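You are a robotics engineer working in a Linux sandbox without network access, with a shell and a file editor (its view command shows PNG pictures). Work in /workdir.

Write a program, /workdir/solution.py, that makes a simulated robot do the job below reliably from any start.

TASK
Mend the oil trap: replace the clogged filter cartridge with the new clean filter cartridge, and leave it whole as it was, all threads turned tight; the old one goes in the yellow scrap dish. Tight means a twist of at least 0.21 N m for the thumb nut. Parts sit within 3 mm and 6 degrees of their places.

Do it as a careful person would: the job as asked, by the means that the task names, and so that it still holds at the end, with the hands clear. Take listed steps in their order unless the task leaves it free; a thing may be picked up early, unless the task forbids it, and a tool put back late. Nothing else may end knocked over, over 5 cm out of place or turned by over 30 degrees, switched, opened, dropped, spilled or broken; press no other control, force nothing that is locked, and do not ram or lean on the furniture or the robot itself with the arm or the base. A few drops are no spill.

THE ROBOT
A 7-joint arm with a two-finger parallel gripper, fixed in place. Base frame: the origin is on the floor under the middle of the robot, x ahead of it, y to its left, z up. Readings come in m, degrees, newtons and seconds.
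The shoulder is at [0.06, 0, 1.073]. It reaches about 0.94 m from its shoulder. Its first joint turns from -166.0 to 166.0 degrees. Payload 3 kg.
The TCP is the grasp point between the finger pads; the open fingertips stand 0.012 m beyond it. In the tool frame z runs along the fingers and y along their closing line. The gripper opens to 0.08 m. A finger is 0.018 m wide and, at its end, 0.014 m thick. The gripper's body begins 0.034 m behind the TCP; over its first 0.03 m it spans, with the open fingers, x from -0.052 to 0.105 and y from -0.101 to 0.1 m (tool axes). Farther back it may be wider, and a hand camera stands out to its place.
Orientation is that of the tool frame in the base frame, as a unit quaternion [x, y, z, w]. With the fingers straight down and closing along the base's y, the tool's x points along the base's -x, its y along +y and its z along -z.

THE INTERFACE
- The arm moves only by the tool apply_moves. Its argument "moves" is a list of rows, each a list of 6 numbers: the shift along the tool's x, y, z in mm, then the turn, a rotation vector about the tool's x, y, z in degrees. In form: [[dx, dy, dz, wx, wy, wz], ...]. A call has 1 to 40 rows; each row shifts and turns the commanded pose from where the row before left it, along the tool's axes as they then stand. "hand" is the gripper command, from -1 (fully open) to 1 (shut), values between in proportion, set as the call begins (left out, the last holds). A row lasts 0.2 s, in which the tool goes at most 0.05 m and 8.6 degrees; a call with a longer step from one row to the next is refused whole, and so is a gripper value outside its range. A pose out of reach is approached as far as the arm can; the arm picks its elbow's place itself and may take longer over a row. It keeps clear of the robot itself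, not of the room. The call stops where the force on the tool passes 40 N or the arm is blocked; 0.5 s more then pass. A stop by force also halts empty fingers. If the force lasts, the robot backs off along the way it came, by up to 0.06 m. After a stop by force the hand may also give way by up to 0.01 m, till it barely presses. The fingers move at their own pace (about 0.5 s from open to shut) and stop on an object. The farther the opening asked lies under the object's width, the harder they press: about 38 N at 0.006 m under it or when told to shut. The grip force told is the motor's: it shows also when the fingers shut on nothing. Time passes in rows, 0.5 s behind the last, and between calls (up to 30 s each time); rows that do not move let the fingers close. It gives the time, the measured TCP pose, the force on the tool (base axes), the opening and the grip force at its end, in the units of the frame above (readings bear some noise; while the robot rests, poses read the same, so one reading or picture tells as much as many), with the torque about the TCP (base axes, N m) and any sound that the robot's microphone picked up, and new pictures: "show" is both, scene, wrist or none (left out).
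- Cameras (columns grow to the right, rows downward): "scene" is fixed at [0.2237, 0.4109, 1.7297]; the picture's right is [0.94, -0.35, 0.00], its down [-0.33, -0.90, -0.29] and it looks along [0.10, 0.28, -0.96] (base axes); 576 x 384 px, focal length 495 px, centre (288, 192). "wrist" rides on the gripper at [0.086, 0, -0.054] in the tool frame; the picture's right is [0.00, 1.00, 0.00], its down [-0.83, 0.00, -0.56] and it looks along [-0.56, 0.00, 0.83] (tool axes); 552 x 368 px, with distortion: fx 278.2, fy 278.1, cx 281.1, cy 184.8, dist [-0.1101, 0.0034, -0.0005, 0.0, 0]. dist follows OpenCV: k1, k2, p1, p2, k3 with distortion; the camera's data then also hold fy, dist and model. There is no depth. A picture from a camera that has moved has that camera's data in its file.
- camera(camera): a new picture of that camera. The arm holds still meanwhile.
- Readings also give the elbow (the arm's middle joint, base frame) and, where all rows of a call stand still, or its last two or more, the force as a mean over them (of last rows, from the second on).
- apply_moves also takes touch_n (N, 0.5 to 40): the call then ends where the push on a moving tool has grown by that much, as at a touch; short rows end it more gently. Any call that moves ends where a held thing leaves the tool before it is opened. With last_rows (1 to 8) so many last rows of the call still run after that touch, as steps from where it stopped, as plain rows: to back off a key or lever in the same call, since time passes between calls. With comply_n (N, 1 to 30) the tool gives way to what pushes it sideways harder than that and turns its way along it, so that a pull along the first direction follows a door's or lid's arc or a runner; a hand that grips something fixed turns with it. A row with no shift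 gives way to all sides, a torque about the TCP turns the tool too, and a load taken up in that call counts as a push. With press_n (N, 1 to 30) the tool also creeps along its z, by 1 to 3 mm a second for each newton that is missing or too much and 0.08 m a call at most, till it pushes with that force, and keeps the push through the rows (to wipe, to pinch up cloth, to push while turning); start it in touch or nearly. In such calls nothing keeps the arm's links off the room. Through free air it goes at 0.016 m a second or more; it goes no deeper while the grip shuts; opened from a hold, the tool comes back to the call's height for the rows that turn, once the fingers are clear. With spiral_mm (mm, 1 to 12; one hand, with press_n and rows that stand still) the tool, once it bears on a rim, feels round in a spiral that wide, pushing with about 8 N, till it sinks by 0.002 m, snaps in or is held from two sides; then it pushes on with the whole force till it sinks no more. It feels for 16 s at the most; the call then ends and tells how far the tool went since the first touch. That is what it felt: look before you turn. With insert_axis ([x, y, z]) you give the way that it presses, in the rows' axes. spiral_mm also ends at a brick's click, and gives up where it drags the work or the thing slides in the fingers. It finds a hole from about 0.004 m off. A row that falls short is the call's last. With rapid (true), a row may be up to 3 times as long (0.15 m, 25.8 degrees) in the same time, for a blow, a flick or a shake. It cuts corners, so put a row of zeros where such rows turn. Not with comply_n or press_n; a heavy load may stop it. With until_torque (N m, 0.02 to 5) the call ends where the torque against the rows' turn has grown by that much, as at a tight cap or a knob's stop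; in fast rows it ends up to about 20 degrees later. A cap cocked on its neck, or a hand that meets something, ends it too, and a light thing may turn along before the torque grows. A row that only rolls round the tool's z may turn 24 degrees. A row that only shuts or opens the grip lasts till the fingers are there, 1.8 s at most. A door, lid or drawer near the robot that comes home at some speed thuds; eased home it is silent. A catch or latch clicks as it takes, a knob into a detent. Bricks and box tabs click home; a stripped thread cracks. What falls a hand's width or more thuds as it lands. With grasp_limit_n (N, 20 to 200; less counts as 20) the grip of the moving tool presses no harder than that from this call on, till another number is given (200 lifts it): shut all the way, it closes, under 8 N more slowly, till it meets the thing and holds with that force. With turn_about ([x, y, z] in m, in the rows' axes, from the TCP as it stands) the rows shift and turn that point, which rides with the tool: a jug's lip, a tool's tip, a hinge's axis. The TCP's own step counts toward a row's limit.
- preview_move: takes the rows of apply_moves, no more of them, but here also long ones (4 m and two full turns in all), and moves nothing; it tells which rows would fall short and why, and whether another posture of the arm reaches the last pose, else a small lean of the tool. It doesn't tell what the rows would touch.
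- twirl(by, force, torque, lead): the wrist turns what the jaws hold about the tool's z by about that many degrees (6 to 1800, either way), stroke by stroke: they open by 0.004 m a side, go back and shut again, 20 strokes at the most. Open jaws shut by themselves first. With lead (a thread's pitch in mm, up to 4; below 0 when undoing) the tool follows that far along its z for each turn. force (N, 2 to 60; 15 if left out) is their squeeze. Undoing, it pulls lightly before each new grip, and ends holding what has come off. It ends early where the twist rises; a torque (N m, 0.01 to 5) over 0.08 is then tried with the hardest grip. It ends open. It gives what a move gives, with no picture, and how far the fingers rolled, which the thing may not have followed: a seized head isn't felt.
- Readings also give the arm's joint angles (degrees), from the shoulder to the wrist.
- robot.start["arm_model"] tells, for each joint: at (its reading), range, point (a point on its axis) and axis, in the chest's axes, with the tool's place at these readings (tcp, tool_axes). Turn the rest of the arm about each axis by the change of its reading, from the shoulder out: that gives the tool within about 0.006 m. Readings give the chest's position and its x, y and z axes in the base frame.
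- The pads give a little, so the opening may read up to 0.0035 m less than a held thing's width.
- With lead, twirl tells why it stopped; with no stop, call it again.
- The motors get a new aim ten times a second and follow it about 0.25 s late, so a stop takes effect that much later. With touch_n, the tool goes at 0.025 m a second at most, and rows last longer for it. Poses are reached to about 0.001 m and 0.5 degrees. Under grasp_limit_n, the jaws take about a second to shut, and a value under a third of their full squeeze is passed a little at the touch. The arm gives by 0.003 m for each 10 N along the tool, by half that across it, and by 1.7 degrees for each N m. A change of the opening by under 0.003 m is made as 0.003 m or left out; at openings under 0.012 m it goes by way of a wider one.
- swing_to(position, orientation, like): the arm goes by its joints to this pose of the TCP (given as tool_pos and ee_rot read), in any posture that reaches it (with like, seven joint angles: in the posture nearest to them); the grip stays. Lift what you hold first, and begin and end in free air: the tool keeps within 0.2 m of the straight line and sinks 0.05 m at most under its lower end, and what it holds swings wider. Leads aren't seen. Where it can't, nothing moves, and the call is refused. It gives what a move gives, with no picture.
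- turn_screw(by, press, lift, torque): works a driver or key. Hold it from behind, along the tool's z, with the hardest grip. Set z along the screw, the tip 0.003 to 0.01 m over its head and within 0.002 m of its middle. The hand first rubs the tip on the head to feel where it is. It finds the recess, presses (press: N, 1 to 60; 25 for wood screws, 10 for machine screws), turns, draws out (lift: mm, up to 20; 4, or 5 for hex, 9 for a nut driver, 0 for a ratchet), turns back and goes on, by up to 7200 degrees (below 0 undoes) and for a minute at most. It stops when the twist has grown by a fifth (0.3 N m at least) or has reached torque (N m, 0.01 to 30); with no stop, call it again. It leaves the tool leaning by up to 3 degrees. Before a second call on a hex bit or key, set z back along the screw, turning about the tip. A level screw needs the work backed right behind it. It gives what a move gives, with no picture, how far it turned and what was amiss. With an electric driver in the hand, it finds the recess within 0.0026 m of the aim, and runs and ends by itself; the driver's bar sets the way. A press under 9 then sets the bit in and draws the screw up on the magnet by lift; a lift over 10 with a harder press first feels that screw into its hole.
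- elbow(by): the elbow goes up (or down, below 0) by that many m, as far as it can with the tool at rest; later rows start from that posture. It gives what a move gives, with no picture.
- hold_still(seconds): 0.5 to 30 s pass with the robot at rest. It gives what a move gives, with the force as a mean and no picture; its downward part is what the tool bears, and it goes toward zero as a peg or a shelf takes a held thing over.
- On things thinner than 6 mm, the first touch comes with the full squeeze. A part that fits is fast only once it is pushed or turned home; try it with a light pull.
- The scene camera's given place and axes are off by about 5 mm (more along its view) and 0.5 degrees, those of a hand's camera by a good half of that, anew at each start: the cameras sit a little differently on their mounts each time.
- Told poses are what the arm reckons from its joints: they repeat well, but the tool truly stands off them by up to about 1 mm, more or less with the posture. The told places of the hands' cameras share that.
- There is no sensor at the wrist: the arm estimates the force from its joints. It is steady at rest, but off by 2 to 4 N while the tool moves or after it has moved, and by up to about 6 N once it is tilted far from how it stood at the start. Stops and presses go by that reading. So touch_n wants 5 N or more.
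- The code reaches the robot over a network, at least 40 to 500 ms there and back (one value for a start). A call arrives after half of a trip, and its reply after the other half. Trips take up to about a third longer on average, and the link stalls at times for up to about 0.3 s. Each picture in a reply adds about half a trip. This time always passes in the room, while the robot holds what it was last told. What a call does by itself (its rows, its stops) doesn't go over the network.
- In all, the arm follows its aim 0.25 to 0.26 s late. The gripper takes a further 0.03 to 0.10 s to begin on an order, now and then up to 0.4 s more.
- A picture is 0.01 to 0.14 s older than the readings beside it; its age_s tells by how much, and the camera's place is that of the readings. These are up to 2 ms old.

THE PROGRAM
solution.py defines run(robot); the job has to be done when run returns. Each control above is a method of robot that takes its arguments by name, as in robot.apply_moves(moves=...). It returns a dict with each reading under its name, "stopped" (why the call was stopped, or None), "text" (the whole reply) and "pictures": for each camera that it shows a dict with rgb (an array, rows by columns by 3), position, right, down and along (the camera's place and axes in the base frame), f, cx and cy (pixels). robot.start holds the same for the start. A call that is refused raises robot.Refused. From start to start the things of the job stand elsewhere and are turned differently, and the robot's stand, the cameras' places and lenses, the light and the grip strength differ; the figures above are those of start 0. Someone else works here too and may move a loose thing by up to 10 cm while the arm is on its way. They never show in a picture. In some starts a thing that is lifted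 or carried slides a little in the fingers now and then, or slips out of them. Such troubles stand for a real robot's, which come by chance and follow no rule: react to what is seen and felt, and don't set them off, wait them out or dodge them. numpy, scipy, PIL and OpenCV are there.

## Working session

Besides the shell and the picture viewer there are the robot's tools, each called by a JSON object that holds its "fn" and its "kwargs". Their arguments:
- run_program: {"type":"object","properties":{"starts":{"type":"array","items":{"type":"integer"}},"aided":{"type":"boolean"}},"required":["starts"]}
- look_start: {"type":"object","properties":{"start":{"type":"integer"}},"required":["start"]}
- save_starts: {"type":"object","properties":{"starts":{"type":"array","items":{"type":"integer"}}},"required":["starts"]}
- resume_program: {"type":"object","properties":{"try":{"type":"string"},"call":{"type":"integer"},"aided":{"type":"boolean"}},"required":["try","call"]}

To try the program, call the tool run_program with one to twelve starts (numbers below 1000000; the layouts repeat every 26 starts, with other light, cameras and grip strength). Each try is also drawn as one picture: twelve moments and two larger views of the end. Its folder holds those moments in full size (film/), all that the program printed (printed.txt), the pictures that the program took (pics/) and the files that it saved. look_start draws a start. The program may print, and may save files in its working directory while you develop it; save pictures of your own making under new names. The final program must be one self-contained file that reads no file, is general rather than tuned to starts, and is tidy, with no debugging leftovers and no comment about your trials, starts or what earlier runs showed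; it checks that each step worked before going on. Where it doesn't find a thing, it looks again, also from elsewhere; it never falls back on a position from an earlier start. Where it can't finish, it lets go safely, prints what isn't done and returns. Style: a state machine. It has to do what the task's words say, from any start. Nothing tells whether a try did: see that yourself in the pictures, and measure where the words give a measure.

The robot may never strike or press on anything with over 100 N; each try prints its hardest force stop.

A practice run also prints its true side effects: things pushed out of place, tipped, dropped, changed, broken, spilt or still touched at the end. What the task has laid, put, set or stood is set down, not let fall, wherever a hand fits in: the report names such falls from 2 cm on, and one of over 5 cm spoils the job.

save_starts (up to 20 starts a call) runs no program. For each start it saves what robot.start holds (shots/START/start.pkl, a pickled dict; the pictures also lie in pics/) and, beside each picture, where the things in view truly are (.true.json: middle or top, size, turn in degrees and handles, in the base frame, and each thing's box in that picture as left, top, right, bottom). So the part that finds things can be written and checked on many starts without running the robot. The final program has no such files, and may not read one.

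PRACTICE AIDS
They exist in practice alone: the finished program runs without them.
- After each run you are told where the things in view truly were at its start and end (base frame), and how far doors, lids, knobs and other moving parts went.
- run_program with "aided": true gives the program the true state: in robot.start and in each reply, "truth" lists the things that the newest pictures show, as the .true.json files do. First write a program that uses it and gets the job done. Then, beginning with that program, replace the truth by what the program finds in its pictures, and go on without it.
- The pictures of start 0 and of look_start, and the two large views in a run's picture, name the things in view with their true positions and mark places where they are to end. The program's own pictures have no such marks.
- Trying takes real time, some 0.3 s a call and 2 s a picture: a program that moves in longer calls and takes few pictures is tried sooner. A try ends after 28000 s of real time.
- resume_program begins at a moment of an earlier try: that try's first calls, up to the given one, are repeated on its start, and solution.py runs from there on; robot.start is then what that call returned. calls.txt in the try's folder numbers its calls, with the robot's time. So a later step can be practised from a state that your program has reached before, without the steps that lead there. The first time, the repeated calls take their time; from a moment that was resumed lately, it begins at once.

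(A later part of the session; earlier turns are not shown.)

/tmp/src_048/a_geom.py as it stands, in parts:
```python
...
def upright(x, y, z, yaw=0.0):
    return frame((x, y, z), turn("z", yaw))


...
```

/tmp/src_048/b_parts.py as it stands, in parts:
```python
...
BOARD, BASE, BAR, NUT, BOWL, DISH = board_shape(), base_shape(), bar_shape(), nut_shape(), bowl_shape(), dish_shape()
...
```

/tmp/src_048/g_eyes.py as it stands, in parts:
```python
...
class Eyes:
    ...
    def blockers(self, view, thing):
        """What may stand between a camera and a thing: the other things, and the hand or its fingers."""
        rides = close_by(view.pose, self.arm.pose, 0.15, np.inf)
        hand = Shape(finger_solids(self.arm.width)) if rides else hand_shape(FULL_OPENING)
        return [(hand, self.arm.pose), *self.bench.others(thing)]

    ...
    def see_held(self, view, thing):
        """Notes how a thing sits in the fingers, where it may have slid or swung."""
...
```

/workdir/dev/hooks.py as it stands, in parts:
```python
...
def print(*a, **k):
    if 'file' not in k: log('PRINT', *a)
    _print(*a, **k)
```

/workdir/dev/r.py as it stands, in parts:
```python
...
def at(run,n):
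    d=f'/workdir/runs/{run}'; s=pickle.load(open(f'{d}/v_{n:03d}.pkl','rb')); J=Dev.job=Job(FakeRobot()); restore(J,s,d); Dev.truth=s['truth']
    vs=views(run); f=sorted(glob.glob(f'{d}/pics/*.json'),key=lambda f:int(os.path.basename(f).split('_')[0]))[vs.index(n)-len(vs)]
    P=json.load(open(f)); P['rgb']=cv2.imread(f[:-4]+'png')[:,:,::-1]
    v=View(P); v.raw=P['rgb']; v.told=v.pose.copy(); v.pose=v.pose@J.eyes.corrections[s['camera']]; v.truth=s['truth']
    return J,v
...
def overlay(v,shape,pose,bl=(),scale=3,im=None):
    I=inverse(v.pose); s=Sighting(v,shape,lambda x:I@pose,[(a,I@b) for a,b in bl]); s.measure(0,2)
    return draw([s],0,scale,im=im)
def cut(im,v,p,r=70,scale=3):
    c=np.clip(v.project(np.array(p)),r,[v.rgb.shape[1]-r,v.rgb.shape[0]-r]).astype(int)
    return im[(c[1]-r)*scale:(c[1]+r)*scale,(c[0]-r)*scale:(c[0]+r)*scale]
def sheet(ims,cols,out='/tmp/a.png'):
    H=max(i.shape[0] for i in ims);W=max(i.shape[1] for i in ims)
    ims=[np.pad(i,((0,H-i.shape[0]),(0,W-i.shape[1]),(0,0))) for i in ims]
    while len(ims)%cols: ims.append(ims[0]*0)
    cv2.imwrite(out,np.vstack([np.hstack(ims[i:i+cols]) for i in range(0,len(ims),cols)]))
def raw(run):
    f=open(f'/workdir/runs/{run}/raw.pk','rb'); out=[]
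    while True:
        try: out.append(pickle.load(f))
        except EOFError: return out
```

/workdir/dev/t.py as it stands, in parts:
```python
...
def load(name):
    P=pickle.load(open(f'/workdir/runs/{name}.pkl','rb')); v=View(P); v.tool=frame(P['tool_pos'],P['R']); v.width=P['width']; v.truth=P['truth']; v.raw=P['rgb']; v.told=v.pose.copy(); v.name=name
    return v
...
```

```bash
cd /workdir && cat src/a_geom.py | sed -n 95,192p; cat > /tmp/a.py <<'E'
exec(open('/workdir/dev/r.py').read())
ims=[]
for run,n in (('048_start301',110),('048_start303',235)):
    J,v=at(run,n); t=J.handling.held
    before=t.pose; bl=J.eyes.blockers(v,t)
    ims.append(cut(cv2.resize(v.raw[:,:,::-1].copy(),None,fx=3,fy=3,interpolation=cv2.INTER_CUBIC),v,t.middle,60))
    ims.append(cut(overlay(v,NUT,before,bl),v,t.middle,60)); m=t.middle
    J.eyes.see_held(v,t)
    ims.append(cut(overlay(v,NUT,t.pose,bl),v,m,60))
sheet(ims,3)
E
python3 /tmp/a.py
```

```text
        return length(np.maximum(out, 0)) + np.minimum(out.max(-1), 0) - self.radius

    def distance(self, points):
        return np.maximum(self.beside(points), np.maximum(self.foot - points[..., 2], points[..., 2] - self.top))

    def hides(self, points, eye, margin):
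        """Whether the prism, grown by a margin, lies between the points and the eye."""
        ways = eye - points + 1e-9
        ends = (np.array([self.foot - margin, self.top + margin]) - points[:, 2:]) / ways[:, 2:]
        level = length(ways[:, :2])
        nearest = ((self.at - points[:, :2]) * ways[:, :2]).sum(1) / level ** 2
        reach = (length(self.half) + self.radius + margin) / level
        first = np.max([ends.min(1), nearest - reach, 0.001 / length(ways)], 0)
        last = np.min([ends.max(1), nearest + reach, np.ones(len(points))], 0)
        path = points + np.linspace(first, last, 11)[..., None] * ways
        return (first < last) & (self.beside(path) < margin).any(0)

    def rim(self, z, spacing):
        """Line pieces (middle, direction) round the prism at a height."""
        middles, ways = [], []
        for quarter in range(4):
            spin = turn("z", 90 * quarter)[:2, :2]
            across, along = np.roll(self.half, quarter)
            for share in shares(2 * along, spacing):
                middles.append(spin @ (across + self.radius, along * (2 * share - 1)))
                ways.append(spin[:, 1])
            for share in shares(self.radius * np.pi / 2, spacing):
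                out = turn("z", 90 * share)[:2, :2]
                middles.append(spin @ ((across, along) + self.radius * out[:, 0]))
                ways.append(spin @ out[:, 1])
        return np.insert(np.array(middles) + self.at, 2, z, 1), np.insert(np.array(ways), 2, 0, 1)

    def flanks(self, eye, spacing):
        """Line pieces of the two sides that bound a cylinder as seen from the eye."""
        sight = eye[:2] - self.at
        swing = np.degrees(np.arccos(min(1.0, self.radius / length(sight))))
        middles = [(*(self.at + self.radius * turn("z", bearing(sight) + side * swing)[:2, 0]),
                    self.foot + share * (self.top - self.foot))
                   for side in (-1, 1) for share in shares(self.top - self.foot, spacing)]
        return np.array(middles), np.tile(UP, (len(middles), 1))


def shares(span, spacing):
    count = int(np.ceil(span / spacing))
    return (np.arange(count) + 0.5) / max(count, 1)


class Shape:
    """The solids that a thing fills, and the edges and the colour by which a camera knows it."""

    def __init__(self, solids, lines=(), flanks=(), spots=(), paint=None, glass=False, crisp=0.85):
        self.solids, self.lines, self.flanks = solids, list(lines), flanks
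        self.spots, self.paint, self.glass = np.array(spots), paint, glass
        self.crisp = crisp  # the support that a good picture gives its outline
        self.round = bool(flanks)
        self.height = max(solid.top for solid in solids)
        self.middle = UP * (self.height + min(solid.foot for solid in solids)) / 2
        self.span = max(length(np.abs(solid.at) + solid.half) + solid.radius for solid in solids)

    @cached_property
    def skin(self):
        return np.vstack([solid.rim(z, 0.008)[0] for solid in self.solids
                          for z in np.linspace(solid.foot, solid.top, 2 + int((solid.top - solid.foot) / 0.025))])

    def with_part(self, shape, place, outlined):
        """This shape with an upright part on it, whose edges may count as its own."""
        whole = copy(self)
        whole.solids = self.solids + [solid.moved(place[:3, 3]) for solid in shape.solids]
        if outlined:
            whole.lines = self.lines + [(carry(place, points), ways @ place[:3, :3].T) for points, ways in shape.lines]
        return whole

    def distance(self, points):
        return np.min([solid.distance(points) for solid in self.solids], axis=0)

    def hides(self, points, eye, margin=-0.0002):
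        """Whether the shape lies between the points and the eye (all in its own frame)."""
        return np.any([solid.hides(points, eye, margin) for solid in self.solids], axis=0)

    def edges(self, eye):
        """The edge pieces that show from the eye; of glass only the outer contour."""
        pieces = self.lines + [solid.flanks(eye, 0.002) for solid in self.flanks]
        points, ways = (np.vstack(column) for column in zip(*pieces))
        keep = ~self.hides(points, eye)
        if self.glass:
            keep &= ~self.hides(points, 2 * points - eye)
        return points[keep], ways[keep]


def gap(shape, pose, other, other_pose):
    """The room between two shapes; below 0 where they overlap."""
    between = inverse(other_pose) @ pose
    return min(other.distance(carry(between, shape.skin)).min(),
               shape.distance(carry(inverse(between), other.skin)).min())


def underside(shape, pose):
    return carry(pose, shape.skin)[:, 2].min()
```

View /tmp/a.png

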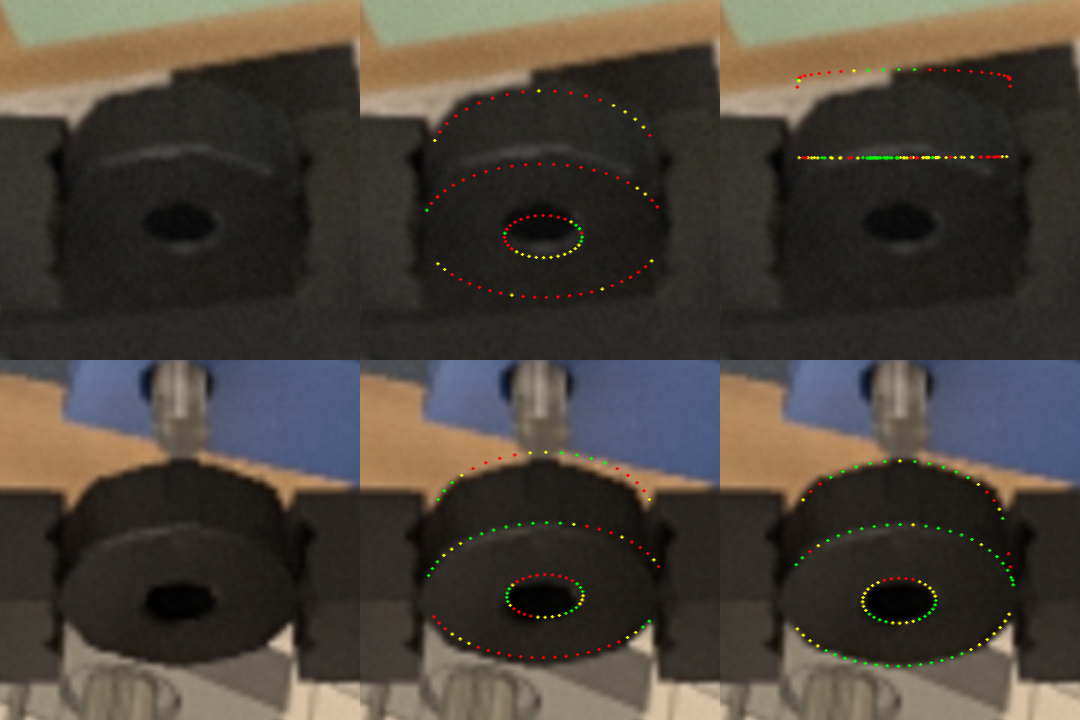

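```bash
cd /workdir && cat > dev/slides.py <<'E'
"true changes of the in-hand pose, from raw.pk of aided runs"
import sys,glob,os,pickle,numpy as np
from scipy.spatial.transform import Rotation as R
np.set_printoptions(precision=1,suppress=True,linewidth=200)
def raw(d):
    f=open(d+'/raw.pk','rb')
    while True:
        try: yield pickle.load(f)
        except EOFError: return
W={'thumb nut':.028,'clamp bar':.0253,'trap bowl':.057,'clean filter cartridge':.0373,'clogged filter cartridge':.0373}
for d in sorted(glob.glob('/workdir/runs/*')):
    if not os.path.exists(d+'/raw.pk') or os.path.basename(d)[:3]<sys.argv[1] or os.path.basename(d)[:3] in('046','047'): continue
    last=None
    for n,name,kw,o in raw(d):
        if 'tool_pos' not in o or 'truth' not in o: continue
        M=R.from_quat(o['ee_rot']).as_matrix(); cur=None
        for t in o['truth']:
            if t['name'] in W and abs(o['width']-W[t['name']])<.003 and o['grip_force']>5:
                l=M.T@(np.array(t['centre'])-o['tool_pos'])
                if abs(l[1])<.004 and abs(l[0])<.03 and -.01<l[2]<.045: cur=(t['name'],l*1e3,t.get('tilt',0),np.degrees(np.arccos(-M[2,2])),o['tool_pos'][2])
        if cur and last and cur[0]==last[0] and 'touch_n' not in kw and 'press_n' not in kw and name=='apply_moves':
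            dl=cur[1]-last[1]; dt=cur[2]-last[2]
            if np.linalg.norm(dl)>2.0 or abs(dt)>=3 and abs(cur[3]-last[3])<2: print(os.path.basename(d),n,cur[0][:12],'d',dl,'tilt',last[2],'->',cur[2],'tool lean %.0f->%.0f'%(last[3],cur[3]),'local',cur[1],'z %.3f->%.3f'%(last[4],cur[4]))
        if last and not cur and 'held thing left' in o['text']: print(os.path.basename(d),n,last[0][:12],'LEFT')
        last=cur
E
python3 dev/slides.py 020 | cut -c1-170
```

```text
021_start3 217 clamp bar LEFT
024_start14 232 thumb nut d [ 0.4 -0.4  5.7] tilt 1 -> 1 tool lean 0->0 local [ 0.6  0.2 12.7] z 0.743->0.884
024_start6 123 clamp bar d [-0.8  0.7  3.8] tilt 0 -> 0 tool lean 0->0 local [-0.7  0.5 10.9] z 0.864->0.883
024_start6 202 clamp bar d [ 0.3 -0.1  3.4] tilt 0 -> 1 tool lean 0->0 local [ 1.5  0.1 10.4] z 0.733->0.880
033_start18 72 thumb nut d [ 1.1 -1.7  0.5] tilt 0 -> 0 tool lean 0->0 local [ 1.7 -0.1  7. ] z 0.859->0.882
033_start18 138 clamp bar d [-2.7 -1.2 -0.6] tilt 0 -> 0 tool lean 0->1 local [-0.5 -0.7  7.5] z 0.865->0.882
033_start18 166 clogged filt d [-0.7  1.9 -0.2] tilt 0 -> 0 tool lean 10->10 local [-3.3  1.2 16.1] z 0.826->0.908
033_start18 199 trap bowl LEFT
033_start18 228 clamp bar d [ 2.4  0.3 -0.5] tilt 0 -> 0 tool lean 0->0 local [ 2.1 -0.1  6.8] z 0.733->0.881
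033_start31 123 thumb nut LEFT
033_start39 199 clamp bar LEFT
033_start39 212 clamp bar d [ 0.1 -0.2  3.8] tilt 0 -> 0 tool lean 0->0 local [ 0.6  0.4 13.3] z 0.744->0.884
033_start42 270 thumb nut d [-0.3 -1.1  4.5] tilt 1 -> 1 tool lean 0->0 local [ 0.4 -0.7 10.9] z 0.742->0.883
033_start45 133 clamp bar LEFT
033_start45 229 clamp bar d [1.  0.7 2.4] tilt 0 -> 0 tool lean 0->0 local [ 0.6  0.1 10. ] z 0.734->0.882
033_start49 127 clamp bar d [0.6 0.1 2.5] tilt 0 -> 0 tool lean 0->0 local [-0.1 -0.1 10.2] z 0.865->0.881
041_start24 165 clean filter LEFT
041_start29 224 clamp bar d [0.6 1.3 2.3] tilt 0 -> 0 tool lean 0->0 local [ 1.1  0.6 10.1] z 0.734->0.881
041_start33 197 trap bowl LEFT
042_start33 224 trap bowl LEFT
048_start300 177 clean filter LEFT
048_start300 225 clamp bar LEFT
048_start304 137 clamp bar d [0.2 0.4 3.4] tilt 0 -> 0 tool lean 0->0 local [ 0.3  0.4 10.4] z 0.864->0.881
048_start304 224 clamp bar d [-0.   0.3  2.3] tilt 0 -> 0 tool lean 0->0 local [ 0.2 -0.2  9.4] z 0.733->0.881
048_start304 241 thumb nut d [-0.6 -0.4  4.1] tilt 0 -> 0 tool lean 0->0 local [-0.5 -0.   8.8] z 0.733->0.880
048_start305 140 clamp bar d [ 0.6  1.8 -0.7] tilt 0 -> 0 tool lean 0->0 local [1.2 0.7 6.9] z 0.865->0.882
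048_start307 56 thumb nut LEFT/workdir/dev/slides.py:20: RuntimeWarning: invalid value encountered in arccos
  if abs(l[1])<.004 and abs(l[0])<.03 and -.01<l[2]<.045: cur=(t['name'],l*1e3,t.get('tilt',0),np.degrees(np.arccos(-M[2,2])),o['tool_pos'][2])
```

```bash
cd /workdir && grep -n "PRINT\|!! TRUE" runs/048_start306/log.txt | cut -c1-150 | head -30
```

```text
214:[190 382] !! TRUE scrap dish at rest [-1.2  0.7 10.   0. ] None None -146.0
215:[190 382] !! TRUE oil trap at rest [1.3 1.3 3.5 2. ] [0.44, 0.635, 0.79] 2 14.0
216:[190 382] !! TRUE clogged cartridge at rest [-0.3  0.1 10.   2. ] [0.23, 0.597, 0.767] 2 39.0
217:[190 382] !! TRUE bowl at rest [0.7 1.1 7.  2. ] [0.343, 0.507, 0.768] 2 -14.0
218:[190 382] !! TRUE clamp bar at rest [-1.5 -0.2 -8.   1. ] [0.12, 0.673, 0.726] 1 60.0
219:[190 382] !! TRUE first thumb nut at rest [-0.5  0.5 11.5  2. ] [0.171, 0.485, 0.747] 2 -121.0
220:[190 382] !! TRUE second thumb nut at rest [-0.4  1.  13.5  2. ] [0.122, 0.556, 0.749] 2 -73.0
222:[191 384] !! TRUE clean cartridge in hand [-1.3 -0.  -0.9  1.6] [0.44, 0.635, 0.784] 2 -160.0
225:[193 387] !! TRUE clean cartridge at rest [1.3 1.3 4.  2. ] [0.44, 0.635, 0.784] 2 -160.0
239:[202 404] !! TRUE bowl in hand [ 0.6  0.1 -6.4  1.7] [0.44, 0.635, 0.908] 2 34.0
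253:[212 419] !! TRUE bowl at rest [ 1.  -0.1  4.   2. ] [0.441, 0.634, 0.792] 2 34.0
281:[235 465] PRINT Trying to fit the clamp bar: the clamp bar is not to be found.
306:[257 511] PRINT Trying to fit the clamp bar: the clamp bar is not to be found.
333:[281 559] PRINT Trying to fit the clamp bar: the clamp bar is not to be found.
359:[304 606] PRINT Trying to fit the clamp bar: the clamp bar is not to be found.
384:[326 652] PRINT Trying to fit the clamp bar: the clamp bar is not to be found.
388:[328 656] PRINT Not done: fit the clamp bar; screw on the thumb nuts; tighten the thumb nuts; put the trap back; check the work.
389:[328 656] PRINT calls 328 sim 656s real 1024s cpu 111s
```

```bash
cd /workdir && W=170 dev/lg 048_start307 54 100
```

```text
[55 106] !! TRUE first nut at rest [-1. -0.7 4. -0. ] [0.347, 0.552, 0.853] 0 -108.0
[56 112] !! TRUE first nut in hand [ 87.6 -100.7 142.9 47.6] [-0.009, 0.682, 0.732] 48 55.0
[56 112] PRINT Trying to take off the nuts: the arm did not get where it was sent (stopped in row 12: the held thing left the tool; the commanded pose is now the measured
[56 112] ===== RECOVER
[57 114] !! TRUE first nut at rest [-63.5 106. -8.5 -0. ] [0.001, 0.678, 0.727] 0 90.0
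[60 119] spot first nut 0.66 [0.0, 0.08, 0.66] err [ 2.1 -7.7 0.5] yaw 90.0
[61 124] !! TRUE first nut at rest [-2.1 7.7 -0.5 0. ] [0.001, 0.678, 0.727] 0 90.0
[62 124] spot first nut 0.00 [0.14, 0.0, 0.29] err [ 2.1 -7.7 0.5] yaw 90.0
[63 126] !! TRUE first nut at rest [-63.5 106. -8.5 -0. ] [0.001, 0.678, 0.727] 0 90.0
[64 126] spot first nut 0.00 [0.02, 0.15, 0.35] err [ 63.5 -106. 8.5] yaw 90.0
[66 132] spot first nut 0.00 [0.0, 0.03, 0.45] err [ 63.5 -106. 8.5] yaw 90.0
[68 135] spot first nut 0.00 [0.0, 0.09, 0.27] err [ 63.5 -106. 8.5] yaw 90.0
[70 138] spot first nut 0.00 [0.01, 0.11, 0.23] err [ 63.5 -106. 8.5] yaw 90.0
[72 140] spot first nut 0.00 [0.0, 0.0, 0.37] err [ 63.5 -106. 8.5] yaw 90.0
[74 142] spot first nut 0.00 [0.0, 0.0, 0.26] err [ 63.5 -106. 8.5] yaw 90.0
[77 147] spot first nut 0.00 [0.01, 0.09, 0.32] err [ 63.5 -106. 8.5] yaw 90.0
[79 150] spot first nut 0.65 [0.0, 0.09, 0.65] err [ 0.7 -7. 0.5] yaw 90.0
[80 154] !! TRUE first nut at rest [-0.7 7. -0.5 0. ] [0.001, 0.678, 0.727] 0 90.0
[82 155] spot first nut 0.00 [0.13, 0.12, 0.35] err [ 0.7 -7. 0.5] yaw 90.0
[82 155] PRINT Trying to take off the nuts: the first thumb nut is not to be found.
[82 155] ===== RECOVER
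[83 156] !! TRUE first nut at rest [-63.5 106. -8.5 -0. ] [0.001, 0.678, 0.727] 0 90.0
[83 156] ===== UNDO_NUTS
[86 160] spot oil trap 0.90 [0.9] err [ 0.9 -0.2 -0.5] dyaw 0.1
[93 168] gauge second nut height 0.00 err [-0.6 0.8 0.7] yaw 14.0
```

```bash
cd /workdir && W=200 dev/lg 048_start306 183 193 all; W=200 dev/lg 048_start306 120 140 | grep -i "bar"; cat > /tmp/a.py <<'E'
exec(open('/workdir/dev/r.py').read())
ims=[]
for n in (60,62,79):
    J,v=at('048_start307',n); t=J.bench.nuts[0]
    p=upright(0.001,0.678,0.720,0)
    ims.append(cv2.resize(v.raw[:,:,::-1].copy(),(414,276)))
    ims.append(cut(overlay(v,NUT,p),v,p[:3,3],46))
sheet(ims[::2]+ims[1::2],3)
print([t for t in v.truth if 'nut' in t['name']])
E
python3 /tmp/a.py
```

```text
[183 373] . apply 19 [-0.8 0.2 85.2 0.1 -0. -0. ] {'touch_n': 11} -> [440.8 632.9 825. ] F [1.4, 1.9, -0.8] w 0.0367
[184 373] see_held clean cartridge True [1.0, 1.0] err [ 0.6 -0.6 0. ] tilt 0.1/0 tool-err [ 0.8 0.3 -0. ] local [-1.6 0.2 42. ]
[184 373] spot oil trap 1.16 [1.16] err [ 0.7 -1.3 -0.5] dyaw 0.2
[185 375] . apply 1 [-0.6 -0. -0. 0. 0.1 -0. ] {} -> [440.8 632.9 825.1] F [1.4, 1.8, -0.8] w 0.0367
[186 376] . apply 14 [-0.7 0.2 37. 0.1 0. -0. ] {'touch_n': 7} -> [440.1 633.6 810.9] F [0.6, 1.1, -0.3] w 0.0367 ["stopped in row 6: the force on the tool changed by as much as was asked; the command
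[186 376] lower clean cartridge above 13.9 err [ 0.9 -0.9 -0.1] tilt 0.2/0 tool-err [1.2 0.4 0.1] local [-1.6 0.2 42. ]
[187 378] . apply 4 [-0.4 -0.1 -0. 0. 0. 0. ] {'press_n': 10, 'insert_axis': [-0.0, 0.0, 1.0]} -> [439.8 633.7 805. ] F [1.2, -1.1, 5.5] w 0.0367
[188 379] . apply 4 [0.9 0.7 0. 0. 0. 0. ] {'press_n': 10, 'insert_axis': [-0.0, 0.0, 1.0]} -> [439.6 633.1 800.3] F [0.5, 2.4, 5.8] w 0.0367
[189 381] . apply 4 [-0.7 -1.8 -0. 0. 0. 0. ] {'press_n': 10, 'insert_axis': [-0.0, 0.0, 1.0]} -> [440.3 633.8 796.9] F [-0.9, -1.4, 8.1] w 0.0367
[190 382] !! TRUE scrap dish at rest [-1.2 0.7 10. 0. ] None None -146.0
[190 382] !! TRUE oil trap at rest [1.3 1.3 3.5 2. ] [0.44, 0.635, 0.79] 2 14.0
[190 382] !! TRUE clogged cartridge at rest [-0.3 0.1 10. 2. ] [0.23, 0.597, 0.767] 2 39.0
[190 382] !! TRUE bowl at rest [0.7 1.1 7. 2. ] [0.343, 0.507, 0.768] 2 -14.0
[190 382] !! TRUE clamp bar at rest [-1.5 -0.2 -8. 1. ] [0.12, 0.673, 0.726] 1 60.0
[190 382] !! TRUE first nut at rest [-0.5 0.5 11.5 2. ] [0.171, 0.485, 0.747] 2 -121.0
[190 382] !! TRUE second nut at rest [-0.4 1. 13.5 2. ] [0.122, 0.556, 0.749] 2 -73.0
[190 382] . apply 2 [0. 0. 0. 0. 0. 0.] {'press_n': 5.0, 'insert_axis': [-0.0, 0.0, 1.0]} -> [441.5 633.7 800.8] F [1.9, 0.0, 8.7] w 0.0367
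[191 384] !! TRUE clean cartridge in hand [-1.3 -0. -0.9 1.6] [0.44, 0.635, 0.784] 2 -160.0
[191 384] . apply 8 [-0.1 0. 12. 0. 0. 0. ] {'touch_n': 13} -> [442.3 634. 800.1] F [1.9, -0.7, 1.7] w 0.0367 ["stopped in row 8: the force on the tool changed by as much as was asked; the commanded p
[192 385] . apply 1 [0. 0. 0. 0. 0. 0.] {'hand': -0.3, gl: 200} -> [440.2 634.3 799.7] F [1.8, 0.8, 0.3] w 0.0518
[193 387] !! TRUE clean cartridge at rest [1.3 1.3 4. 2. ] [0.44, 0.635, 0.784] 2 -160.0
[193 387] . apply 6 [ 0.9 0.1 -80.1 0. 0. 0. ] {} -> [440.1 633.9 879.4] F [3.0, 1.0, 0.8] w 0.0518
[129 261] ===== LIFT_BAR
[135 270] clasp clamp bar w 0.0252 err [ 0.8 -0.9 0. ] tilt 0.0/1 dyaw -0.0 tool-err [0.6 1.1 0. ] local [ 0.2 -0. 14.1]
[138 280] see_held clamp bar True [0.99, 0.99] err [ 1.6 -0.3 1.2] tilt 0.2/0 dyaw -0.1 tool-err [ 0.6 1.5 -1.2] local [-0.2 -0. 12.9]
[140 288] lower clamp bar above 1.0 err [ 0.3 -0.7 1. ] tilt 0.1/0 dyaw -0.1 tool-err [-0.4 0.6 -1. ] local [-0.2 -0. 12.9]
[{'name': 'thumb nut', 'centre': [0.001, 0.678, 0.727], 'size': [0.029, 0.029, 0.015], 'yaw': 90.0, 'tilt': 0, 'foot_top_z': [0.72, 0.735]}, {'name': 'thumb nut', 'centre': [0.457, 0.579, 0.84], 'size': [0.029, 0.029, 0.015], 'yaw': 14.0, 'tilt': 0, 'foot_top_z': [0.833, 0.848]}]
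```

View /tmp/a.png

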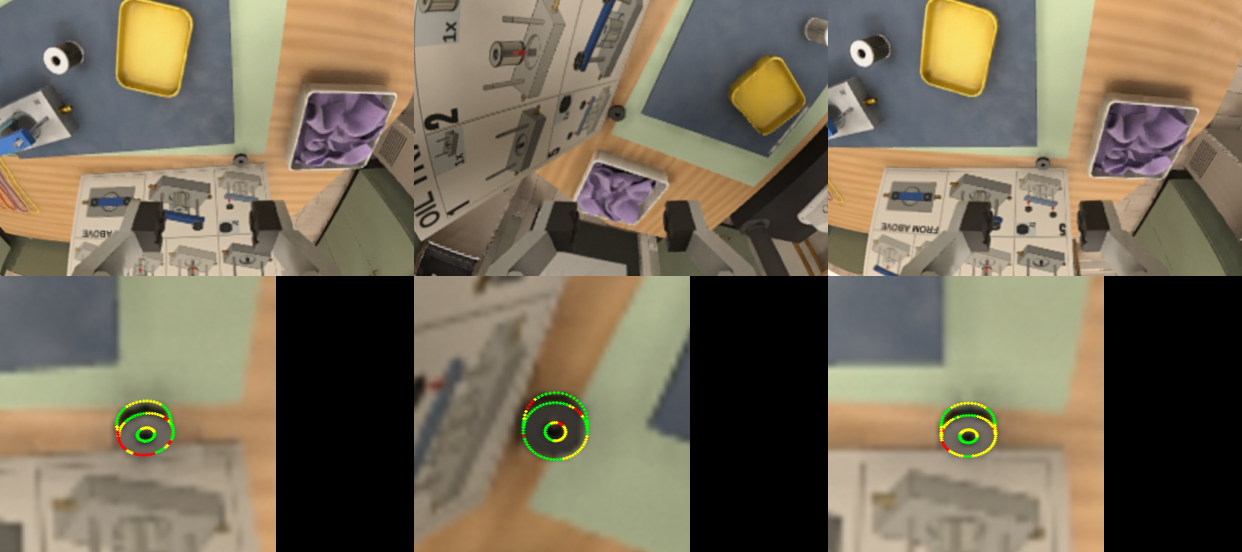

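```bash
cd /workdir && cat > /tmp/a.py <<'E'
exec(open('/workdir/dev/r.py').read())
for n,name,kw,o in raw('048_start306'):
    if 186<=n<=191:
        print(n,o['time_s'],o['tool_pos'],o['wrist_force'],o['moment'],[l for l in o['text'].split('\n') if 'heard' in l or 'stop' in l or 'press' in l])
        print('    ',[(t['name'][:9],t.get('centre',t.get('top')),t.get('tilt')) for t in o['truth'] if any(k in t['name'] for k in('board','bar','base','clean'))])
E
python3 /tmp/a.py | cut -c1-260; cat runs/048_start306/calls.txt | sed -n 183,192p | cut -c1-150; cat src/e_arm.py
```

```text
186 376.5 [0.4401, 0.6336, 0.8109] [0.6, 1.1, -0.3] [-0.21, 0.35, -0.32] ["stopped in row 6: the force on the tool changed by as much as was asked; the commanded pose now lies on the row's line, as far along as the tool got"]
     [('oil trap ', [0.438, 0.635, 0.787], 0), ('clean fil', [0.438, 0.635, 0.794], 0), ('clamp bar', [0.121, 0.675, 0.734], 0), ('parts boa', [0.31, 0.605, 0.727], 0)]
187 378.0 [0.4398, 0.6337, 0.805] [1.2, -1.1, 5.5] [-0.08, 0.29, -0.05] []
     [('oil trap ', [0.438, 0.635, 0.787], 0), ('clean fil', [0.438, 0.635, 0.788], 0), ('clamp bar', [0.121, 0.675, 0.734], 0), ('parts boa', [0.31, 0.605, 0.727], 0)]
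188 379.4 [0.4396, 0.6331, 0.8003] [0.5, 2.4, 5.8] [-0.01, 0.49, 0.13] []
     [('oil trap ', [0.438, 0.635, 0.787], 0), ('clean fil', [0.438, 0.634, 0.783], 0), ('clamp bar', [0.121, 0.675, 0.734], 0), ('parts boa', [0.31, 0.605, 0.727], 0)]
189 380.9 [0.4403, 0.6338, 0.7969] [-0.9, -1.4, 8.1] [-0.26, 0.38, 0.31] []
     [('oil trap ', [0.438, 0.635, 0.787], 0), ('clean fil', [0.439, 0.635, 0.78], 0), ('clamp bar', [0.12, 0.673, 0.733], 0), ('parts boa', [0.31, 0.605, 0.727], 0)]
190 382.0 [0.4415, 0.6337, 0.8008] [1.9, 0.0, 8.7] [-0.32, 0.5, -0.13] []
     [('oil trap ', [0.44, 0.635, 0.79], 2), ('clean fil', [0.44, 0.635, 0.784], 0), ('clamp bar', [0.12, 0.673, 0.726], 1), ('parts boa', [0.31, 0.605, 0.735], 2)]
191 384.2 [0.4423, 0.634, 0.8001] [1.9, -0.7, 1.7] [-0.09, 0.31, -0.12] ["stopped in row 8: the force on the tool changed by as much as was asked; the commanded pose now lies on the row's line, as far along as the tool got"]
     [('oil trap ', [0.44, 0.635, 0.79], 2), ('clean fil', [0.44, 0.635, 0.784], 2), ('clamp bar', [0.12, 0.673, 0.726], 0), ('parts boa', [0.31, 0.605, 0.735], 2)]
183 373.1 s apply_moves
184 373.2 s camera
185 374.7 s apply_moves
186 376.5 s apply_moves
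187 378.0 s apply_moves
188 379.4 s apply_moves
189 380.9 s apply_moves
190 382.0 s apply_moves
191 384.2 s apply_moves
192 385.2 s apply_moves


# ------------------------------------------------------------------- the arm

SHOULDER = np.array([0.06, 0.0, 1.073])
UPPER_ARM, FOREARM = 0.327, 0.393
DOWN = np.diag([-1.0, 1.0, -1.0])
STILL = [0.0] * 6
ROW_UNITS = np.array([1000, 1000, 1000, 1, 1, 1])
FULL_OPENING = 0.08
ROLL_RANGE = (-90, 180)  # headings that the last joint can hold, counted from the arm's own bearing
# Postures: the tool's place (outward and up from the shoulder), and the angles of shoulder, elbow and wrist.
PLAIN = (0.52, 0.0), (-8, 128, 60)
FOLDED = (0.096, 0.332), (-60, 110, 130)


class Trouble(Exception):
    """A step did not work out."""


def tool_axes(heading, pitch=0.0):
    """The tool pointing down with its camera looking along a heading; pitch raises the camera."""
    return turn("z", heading) @ DOWN @ turn("y", pitch)


def azimuth(point):
    return bearing(point - SHOULDER)


def radius(points):
    return length((points - SHOULDER)[..., :2])


def heading_of(tool):
    return bearing(tool[:3, 1]) - 90


def roll_of(tool):
    middle = np.mean(ROLL_RANGE)
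    return middle + wrap(heading_of(tool) - azimuth(tool[:3, 3]) - middle)


def span_to(tool):
    """The way from the shoulder to the wrist, along the tool's axis and across it."""
    shoulder = carry(inverse(tool), SHOULDER)
    return np.array([-shoulder[2] - 0.207, length(shoulder[:2]) - 0.088])


def overreach(tool):
    """How far a pose of the tool lies beyond the stretched arm."""
    return length(span_to(tool)) - 0.712


def backbend(tool):
    """Degrees by which the hand is bent outward from the forearm."""
    span = length(span_to(tool))
    return np.degrees(np.arccos(min(1, (FOREARM ** 2 + span ** 2 - UPPER_ARM ** 2) / (2 * FOREARM * span)))) \
        - bearing(span_to(tool))


def drawn_in(tool):
    """The pose itself, or the next one toward the robot that is in reach."""
    return frame(-max(0, overreach(tool)) * 1.1 * turn("z", azimuth(tool[:3, 3]))[:, 0]) @ tool


def in_reach(tool):
    return overreach(tool) <= 0 and backbend(tool) < 12 and lean(tool) > 114 \
        and ROLL_RANGE[0] <= roll_of(tool) <= ROLL_RANGE[1]


def row_between(pose, other):
    return (step_between(pose, other) * ROW_UNITS).tolist()


def rows_between(start, goal, step):
    """Rows along a straight line, turning the way round that the last joint allows."""
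    begin, end = (azimuth(pose[:3, 3]) + roll_of(pose) for pose in (start, goal))
    end = begin + wrap(end - begin) if close_by(start, goal, np.inf, 20) else end
    tilt = turn("z", -begin) @ start[:3, :3]
    swing = Rotation.from_matrix(tilt.T @ turn("z", -end) @ goal[:3, :3]).as_rotvec(degrees=True)
    shift = (goal - start)[:3, 3]
    count = int(max(length(shift) / step, (abs(end - begin) + length(swing)) / 8)) + 1
    poses = [frame(start[:3, 3] + share * shift, turn("z", begin + share * (end - begin)) @ tilt)
             @ nudge(np.r_[0, 0, 0, share * swing]) for share in np.arange(1, count) / count]
    poses = [start, *(map(drawn_in, poses) if step > 0.01 else poses), goal]
    return [row_between(*pair) for pair in zip(poses, poses[1:])]


class Arm:
    """The moves of the arm and the gripper; aim is the commanded pose and pose the measured one."""

    def __init__(self, robot):
        self.robot = robot
        self.note(robot.start)
        self.aim = self.pose
        self.cramped = False  # whether its posture has kept the arm from a pose

    def note(self, reading):
        self.reading = reading
        self.pose = frame(reading["tool_pos"], Rotation.from_quat(reading["ee_rot"]).as_matrix())
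        self.width = reading["width"]
        last_joint = reading["joint angles"][-1]
        self.roll = wrap(roll_of(self.pose) + last_joint) - last_joint

    def send(self, rows, **options):
        """Runs the rows; tells whether none of them was stopped."""
        for first in range(0, len(rows), 40):
            self.note(self.robot.apply_moves(moves=rows[first:first + 40], **options))
            self.cramped |= "out of reach" in self.reading["text"]
            if self.reading["stopped"] or "press_n" in options:
                self.aim = self.pose
                return not self.reading["stopped"]
        for row in rows:
            self.aim = self.aim @ nudge(row / ROW_UNITS)
        return True

    def rows_through(self, poses, step):
        """Rows from the aim through the poses, with a pause at each corner."""
        rows = []
        for start, goal in zip([self.aim, *poses], poses):
            rows += [STILL] * 2 * bool(rows) + rows_between(start, goal, step)
        return rows

    def trim(self):
        """The arm follows its aim with some play; in free air, half of the difference is taken for drift."""
        self.aim = blend(self.aim, self.pose, 0.5)

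    def go(self, *poses, step=0.035):
        """Goes through free air."""
        free = self.send(self.rows_through(poses, step))
        if free and not close_by(self.pose, poses[-1], 0.0015, 1):
            self.aim = self.pose
            free = self.send(self.rows_through(poses[-1:], 0.01))
        if not free or not close_by(self.pose, poses[-1], 0.004, 3):
            self.aim = self.pose
            raise Trouble(f"the arm did not get where it was sent ({self.reading['stopped'] or 'out of reach'})")
        self.cramped = False
        self.trim()

    def swing(self, way, posture):
        """Goes by the joints into a posture that points along a bearing; tells whether there was a way."""
        (out, up), (shoulder, elbow, wrist) = posture
        roll = np.clip(roll_of(self.pose), 0, 90)
        axes = Rotation.from_matrix(turn("z", way + roll - heading_of(self.pose)) @ self.pose[:3, :3])
        try:
            self.note(self.robot.swing_to(position=(SHOULDER + turn("z", way) @ (out, 0, up)).tolist(),
                                          orientation=axes.as_quat().tolist(),
                                          like=[way, shoulder, 0, elbow, 0, wrist, -roll]))
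        except self.robot.Refused:
            return False
        self.aim = self.pose
        return True

    def straighten(self, way):
        """Swings the arm from a high pose into its plain posture, pointing along a bearing. Where the camera's
        mast bars the way, the arm folds up over its shoulder to get past it."""
        self.cramped = False
        if not self.swing(way, PLAIN) \
                and any(self.swing(azimuth(self.pose[:3, 3]) + aside, FOLDED) for aside in (0, 25, -25)):
            self.swing(way, PLAIN)

    def feel(self, goal, force=7, slow=0.0):
        """Goes until something is touched, the last stretch slowly; tells whether it was."""
        for _ in range(3):
            shift = (self.aim - goal)[:3, 3]
            near = frame(shift * min(1.0, slow / max(length(shift), 1e-9))) @ goal
            if not self.send(rows_between(self.aim, near, 0.005) + rows_between(near, goal, 0.002), touch_n=force):
                return True
            if close_by(self.pose, goal, 0.006):
                self.trim()
                return False
            self.aim = self.pose
        return True

    def fingers(self, opening, squeeze=200, then=()):
        """Sets the opening, waits for the fingers, and then runs the rows."""
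        return self.send([STILL, *then], hand=max(-1, 1 - 2 * opening / FULL_OPENING), grasp_limit_n=squeeze)

    def rolling(self, degrees, rise=0.0):
        """Rows that turn the tool about its own axis, anticlockwise from above, and raise it."""
        count = int(abs(degrees) / 24.001) + 1
        return [[0.0, 0.0, float(-rise * 1000 / count), 0.0, 0.0, float(-degrees / count)]] * count
```

```bash
cd /workdir; for s in 302 304 305 308; do echo "== $s"; grep -n "PRINT Try" runs/048_start$s/log.txt | cut -c1-60; done; W=165 dev/lg 048_start302 205 275 | grep -v "====" | head -60
```

```text
== 302
225:[190 362] PRINT Trying to fit the clamp bar: something i
232:[194 370] PRINT Trying to fit the clamp bar: the hand ca
469:[400 750] PRINT Trying to tighten the thumb nuts: the fi
== 304
203:[179 365] PRINT Trying to fit the clean cartridge: the f
== 305
233:[198 431] PRINT Trying to fit the bowl: something is in 
== 308
253:[216 421] PRINT Trying to fit the clamp bar: the clamp b
[205 394] spot clamp bar 1.00 [0.02, 0.64, 1.0] err [-0.7 0.7 0. ] dyaw -0.7
[208 398] spot clamp bar 1.02 [1.02] err [-1.1 0.6 0. ] dyaw -0.7
[211 405] spot clamp bar 0.00 [0.8, 0.38, 0.14] err [-1.1 0.6 0. ] dyaw -0.7
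[212 407] clasp clamp bar w 0.0249 err [-0.5 0.3 0. ] dyaw -0.7 tool-err [-0.5 0.3 0.3] local [10.3 -0. 16.5]
[214 411] see_held clamp bar True [0.91, 0.53] err [ 0.6 -0.4 0.2] tilt 0.2/0 dyaw 0.0 tool-err [ 0.4 0.4 -0.4] local [10.5 0.1 16.1]
[214 411] spot oil trap 1.08 [1.08] err [ 0.1 0.4 -0.5] dyaw -0.4
[217 413] see_held clamp bar True [0.93, 0.48] err [ 0.2 -0. 0.1] tilt 0.3/0 dyaw -0.6 tool-err [ 0.1 0. -0.2] local [10.6 0.5 15.9]
[217 413] spot oil trap 1.07 [1.07] err [-0. 0. -0.5] dyaw -0.3
[219 418] lower clamp bar above 0.4 err [-0.1 0.2 0.4] tilt 0.2/0 dyaw -0.6 tool-err [-0.3 -0.2 -0.3] local [10.6 0.5 15.9]
[222 420] spot oil trap 1.12 [1.12] err [ 1. 0.2 -0.5] dyaw -0.4
[222 420] see_seated clamp bar True [0.93] err [1. 0.2 0. ] dyaw -0.4
[222 420] let_go clamp bar err [1. 0.2 0. ] dyaw -0.4
[225 426] spot second nut 1.11 [1.11] err [ 0.7 -0.3 0.5] yaw -5.0
[228 433] spot second nut 0.91 [0.91] err [-0.4 -0. 0.5] yaw -5.0
[229 434] clasp second nut w 0.0277 err [-0.3 0.1 -0.5] yaw -5.0 tool-err [-0.1 0.3 0.5] local [ 0.2 0. 14.3]
[231 438] see_held second nut True [1.16, 1.18] err [-0. 0.1 0.3] tilt 0.3/0 yaw 12.0 tool-err [-0.1 0. -0.3] local [-0.1 0.6 14. ]
[231 438] spot oil trap 1.11 [1.11] err [-0.3 0.7 -0.5] dyaw -0.2
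[234 440] see_held second nut True [1.18, 1.19] err [0.1 0.6 0.2] tilt 0.3/0 yaw 12.0 tool-err [-0.5 -0.3 -0.2] local [ 0. 0.2 14.1]
[234 440] spot oil trap 1.11 [1.11] err [-0.1 0.7 -0.5] dyaw -0.3
[236 444] lower second nut above 0.6 err [-0.4 0.3 0.1] tilt 0.3/0 yaw 11.0 tool-err [-0.4 0.3 -0.1] local [ 0. 0.2 14.1]
[239 447] spot oil trap 1.00 [1.0] err [-0.2 0.5 -0.5] dyaw -0.1
[239 447] see_seated second nut True [1.2] err [-0.5 0.2 -0.5] yaw 11.0
[239 447] let_go second nut err [-0.5 0.2 -0.5] yaw 11.0
[242 451] spot oil trap 1.02 [1.02] err [ 0.5 0.7 -0.5] dyaw -0.4
[249 459] gauge second nut height 7.47 err [-0.2 0.2 0. ] yaw 11.0
[255 468] gauge second nut height 6.68 err [-0.4 -0. 0.2] yaw 132.0
[261 477] gauge second nut height 5.86 err [-0.2 0. 0.4] yaw -109.0
[267 485] gauge second nut height 4.97 err [0.2 0.3 0.5] yaw 12.0
```

```bash
cd /workdir && W=150 dev/lg 048_start302 186 204 all | cut -c1-150; echo; W=150 dev/lg 048_start302 392 412; echo 304; W=150 dev/lg 048_start304 174 184; echo 305;  W=150 dev/lg 048_start305 194 204; echo 308; W=150 dev/lg 048_start308 212 222
```

```text
[186 354] . apply 1 [0. 0. 0. 0. 0. 0.] {'hand': 0.0, gl: 200} -> [270. 580.1 879.8] F [-3.0, -0.9, -3.0] w 0.0398
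[187 355] . apply 5 [ 11. -155.1 -0.1 0. 0. 25.5] {} -> [389. 683.3 879.8] F [0.2, 0.2, -2.4] w 0.0398
[188 355] spot clamp bar 1.04 [1.04] err [-0.4 -0.3 0. ] dyaw -0.3
[189 356] . apply 1 [ 0.3 0.4 0. 0.1 0.1 -0. ] {} -> [388.8 682.7 879.7] F [0.5, 0.5, -1.8] w 0.0398
[190 362] !! TRUE clamp bar at rest [ 18.4 -61.7 -0. 0. ] [0.407, 0.621, 0.734] 0 -57.0
[190 362] . apply 29 [ 0.1 0.1 138.3 0. 0.1 0. ] {'touch_n': 11} -> [389.9 682.7 752.2] F [-2.1, 0.5, -2.3] w 0.0398 ["stopped in row 29: the force on
[190 362] PRINT Trying to fit the clamp bar: something is in the way of the hand.
[190 362] ===== RECOVER
[191 368] . apply 27 [ -0.6 0. -127.9 -0. 0. 0. ] {'touch_n': 22} -> [389.9 682.2 878.8] F [-1.2, 0.5, -3.1] w 0.0398
[191 368] ===== FIT_BAR
[192 369] . apply 1 [0. 0. 0. 0. 0. 0.] {'hand': 0.0, gl: 200} -> [389.9 682.1 878.7] F [-1.2, 0.5, -3.1] w 0.0398
[193 370] . apply 1 [-0.9 1. -0.6 0. 0.3 0.1] {} -> [389.1 682.4 880.1] F [-0.8, 0.7, -1.6] w 0.0398
[194 370] spot clamp bar 1.06 [0.0, 0.49, 1.06] err [-1.1 0.7 0. ] dyaw -0.5
[194 370] PRINT Trying to fit the clamp bar: the hand cannot get at the clamp bar.
[194 370] ===== RECOVER
[195 372] . apply 2 [0. 0. 0. 0. 0. 0.] {'touch_n': 22} -> [389.2 682.3 880. ] F [-0.8, 0.7, -1.7] w 0.0398
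[195 372] ===== FIT_BAR
[196 374] . apply 1 [0. 0. 0. 0. 0. 0.] {'hand': -1, gl: 200} -> [389.2 682.3 880. ] F [-0.7, 0.7, -1.7] w 0.0798
[197 376] . apply 3 [ 69.4 -35.7 -0.2 0. 0.3 13.8] {} -> [450.7 634.5 880.3] F [-1.0, 1.0, -1.6] w 0.0798
[198 376] spot clamp bar 1.03 [1.03] err [-0.4 0.7 0. ] dyaw -0.6
[199 377] . apply 1 [ 0.2 -0.9 -0. 0. -0. -0.2] {} -> [451.4 634.2 880.2] F [-1.7, 0.1, -1.3] w 0.0798
[200 382] . apply 26 [ -0.2 -0.2 120.2 -0. -0. -0.2] {'touch_n': 11} -> [452. 634.4 760.3] F [-0.9, 0.0, 0.5] w 0.0798
[201 385] . apply 8 [-0.1 0. 13.1 0. -0.1 0.1] {'touch_n': 7} -> [452.5 634.3 752.2] F [0.8, 0.0, 0.8] w 0.0798 ["stopped in row 8: the force on the t
[202 387] !! TRUE clamp bar at rest [ 4.4 -4.7 -0. -0. ] [0.411, 0.617, 0.734] 0 -57.0
[202 387] . apply 9 [ 29.7 -16.4 0. -0. -0. -0. ] {'press_n': 7, 'insert_axis': [-0.0, -0.0, 1.0]} -> [475.1 611.9 751.8] F [-3.0, 1.0, 9.3] w 0.0798
[203 393] !! TRUE clamp bar at rest [-18.9 19.3 -0. 0. ] [0.411, 0.617, 0.734] 0 -57.0
[203 393] . apply 27 [ 0.1 0.9 -128.6 0. 0. 0. ] {'touch_n': 22} -> [475.9 610.1 874.6] F [-1.1, 1.3, -1.7] w 0.0798
[204 394] . apply 3 [-2. 0.3 -5.8 -0.5 0.1 -0.2] {'touch_n': 22} -> [474.5 612.9 881. ] F [0.9, 1.3, -1.8] w 0.0798

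[392 738] !! TRUE oil trap at rest [-20.1 20. 1.5 2. ] [0.251, 0.6, 0.788] 2 27.0
[392 738] !! TRUE clean cartridge at rest [-21.1 20. 2. 2. ] [0.25, 0.6, 0.782] 2 -19.0
[392 738] !! TRUE bowl at rest [-20.1 19. 1. 2. ] [0.251, 0.599, 0.789] 2 57.0
[392 738] !! TRUE clamp bar at rest [-20.1 18. 1. 2. ] [0.251, 0.598, 0.828] 2 27.0
[392 738] !! TRUE first nut at rest [-13.3 -3. 1.6 2. ] [0.202, 0.573, 0.842] 2 -174.0
[392 738] !! TRUE second nut at rest [-25. 39. 1.5 2. ] [0.302, 0.623, 0.842] 2 45.0
[394 739] !! TRUE oil trap at rest [-20.3 15.5 0.5 -0. ] [0.25, 0.599, 0.787] 0 29.0
[394 739] !! TRUE clean cartridge at rest [-20.3 15.5 -0. -0. ] [0.25, 0.599, 0.78] 0 -17.0
[394 739] !! TRUE bowl at rest [-20.3 15.5 -0. -0. ] [0.25, 0.599, 0.788] 0 59.0
[394 739] !! TRUE first nut at rest [-13.4 -7.5 -0.2 -0. ] [0.201, 0.572, 0.84] 0 -172.0
[395 740] gauge first nut height -0.37 err [13.4 7.5 0.2] yaw -172.0
[396 743] !! TRUE clamp bar at rest [-23.3 15.5 -0. -0. ] [0.247, 0.599, 0.827] 0 32.0
[396 743] !! TRUE second nut at rest [-32.1 41.5 -0.5 -0. ] [0.294, 0.629, 0.84] 0 50.0
[397 747] !! TRUE oil trap at rest [-36.3 35.5 0.5 -0. ] [0.234, 0.619, 0.787] 0 -4.0
[397 747] !! TRUE clean cartridge at rest [-36.3 35.5 -0. -0. ] [0.234, 0.619, 0.78] 0 -50.0
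[397 747] !! TRUE bowl at rest [-36.3 35.5 -0. -0. ] [0.234, 0.619, 0.788] 0 27.0
[397 747] !! TRUE clamp bar at rest [-36.3 35.5 -0. -0. ] [0.234, 0.619, 0.827] 0 -3.0
[397 747] !! TRUE first nut at rest [-36.4 43.5 -0.2 -0. ] [0.178, 0.623, 0.84] 0 164.0
[397 747] !! TRUE second nut at rest [-36.1 27.5 -0.5 -0. ] [0.29, 0.615, 0.84] 0 22.0
[400 750] PRINT Trying to tighten the nuts: the first thumb nut does not show on its stud.
[400 750] ===== RECOVER
[401 752] ===== TIGHTEN
[404 760] spot oil trap 0.95 [0.12, 0.15, 0.95] err [ 0.5 0.4 -0.5] dyaw -0.0
[406 763] spot oil trap 0.94 [0.94] err [-0.1 0.2 -0.5] dyaw -0.1
304
[174 352] spot clean cartridge 1.34 [1.34] err [ 0.1 0.6 -0. ]
[176 359] !! TRUE clean cartridge at rest [-30.1 48.4 0. 0. ] [0.348, 0.677, 0.753] 0 -120.0
[177 359] spot clean cartridge 0.00 [0.0, 0.33, 0.62] err [ 30.1 -48.4 -0. ]
[179 365] PRINT Trying to fit the clean cartridge: the fingers have missed the clean cartridge.
[179 365] ===== RECOVER
[180 370] ===== FIT_CLEAN
[183 373] spot clean cartridge 1.12 [0.0, 0.41, 1.12] err [0.6 0.1 0. ]
305
[196 425] spot bowl 1.31 [1.31] err [-0.5 1.7 0. ]
[198 431] !! TRUE bowl at rest [30.5 -2.7 -0. 0. ] [0.456, 0.593, 0.761] 0 31.0
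[198 431] PRINT Trying to fit the bowl: something is in the way of the hand.
[198 431] ===== RECOVER
[199 435] ===== FIT_BOWL
[202 438] spot bowl 1.48 [0.08, 0.29, 1.48] err [-0.3 1.9 -0. ]
[204 440] spot bowl 1.36 [1.36] err [-0.5 2.5 -0. ]
308
[212 412] spot clamp bar 1.01 [1.01] err [-0.2 0.3 0. ] dyaw 0.2
[215 420] spot clamp bar 0.98 [0.98] err [ 0.2 -0.1 0. ] dyaw 0.2
[216 421] clasp clamp bar w 0.0252 err [ 0.2 -0.1 0. ] dyaw 0.2 tool-err [ 0.2 0.1 -0. ] local [ 0.3 -0. 12.1]
[216 421] PRINT Trying to fit the clamp bar: the clamp bar cannot be brought to its place as it is held.
[216 421] ===== RECOVER
[217 428] ===== FIT_BAR
[219 431] see_held clamp bar True [1.01, 1.01] err [ 0.3 -0. 1.2] tilt 0.2/0 dyaw 0.2 tool-err [ 0.3 0. -1.2] local [ 0.5 0.1 11. ]
[221 440] lower clamp bar above 1.0 err [-0.2 -0.1 1. ] tilt 0.2/0 dyaw 0.2 tool-err [-0.2 0.1 -1. ] local [ 0.5 0.1 11. ]
```

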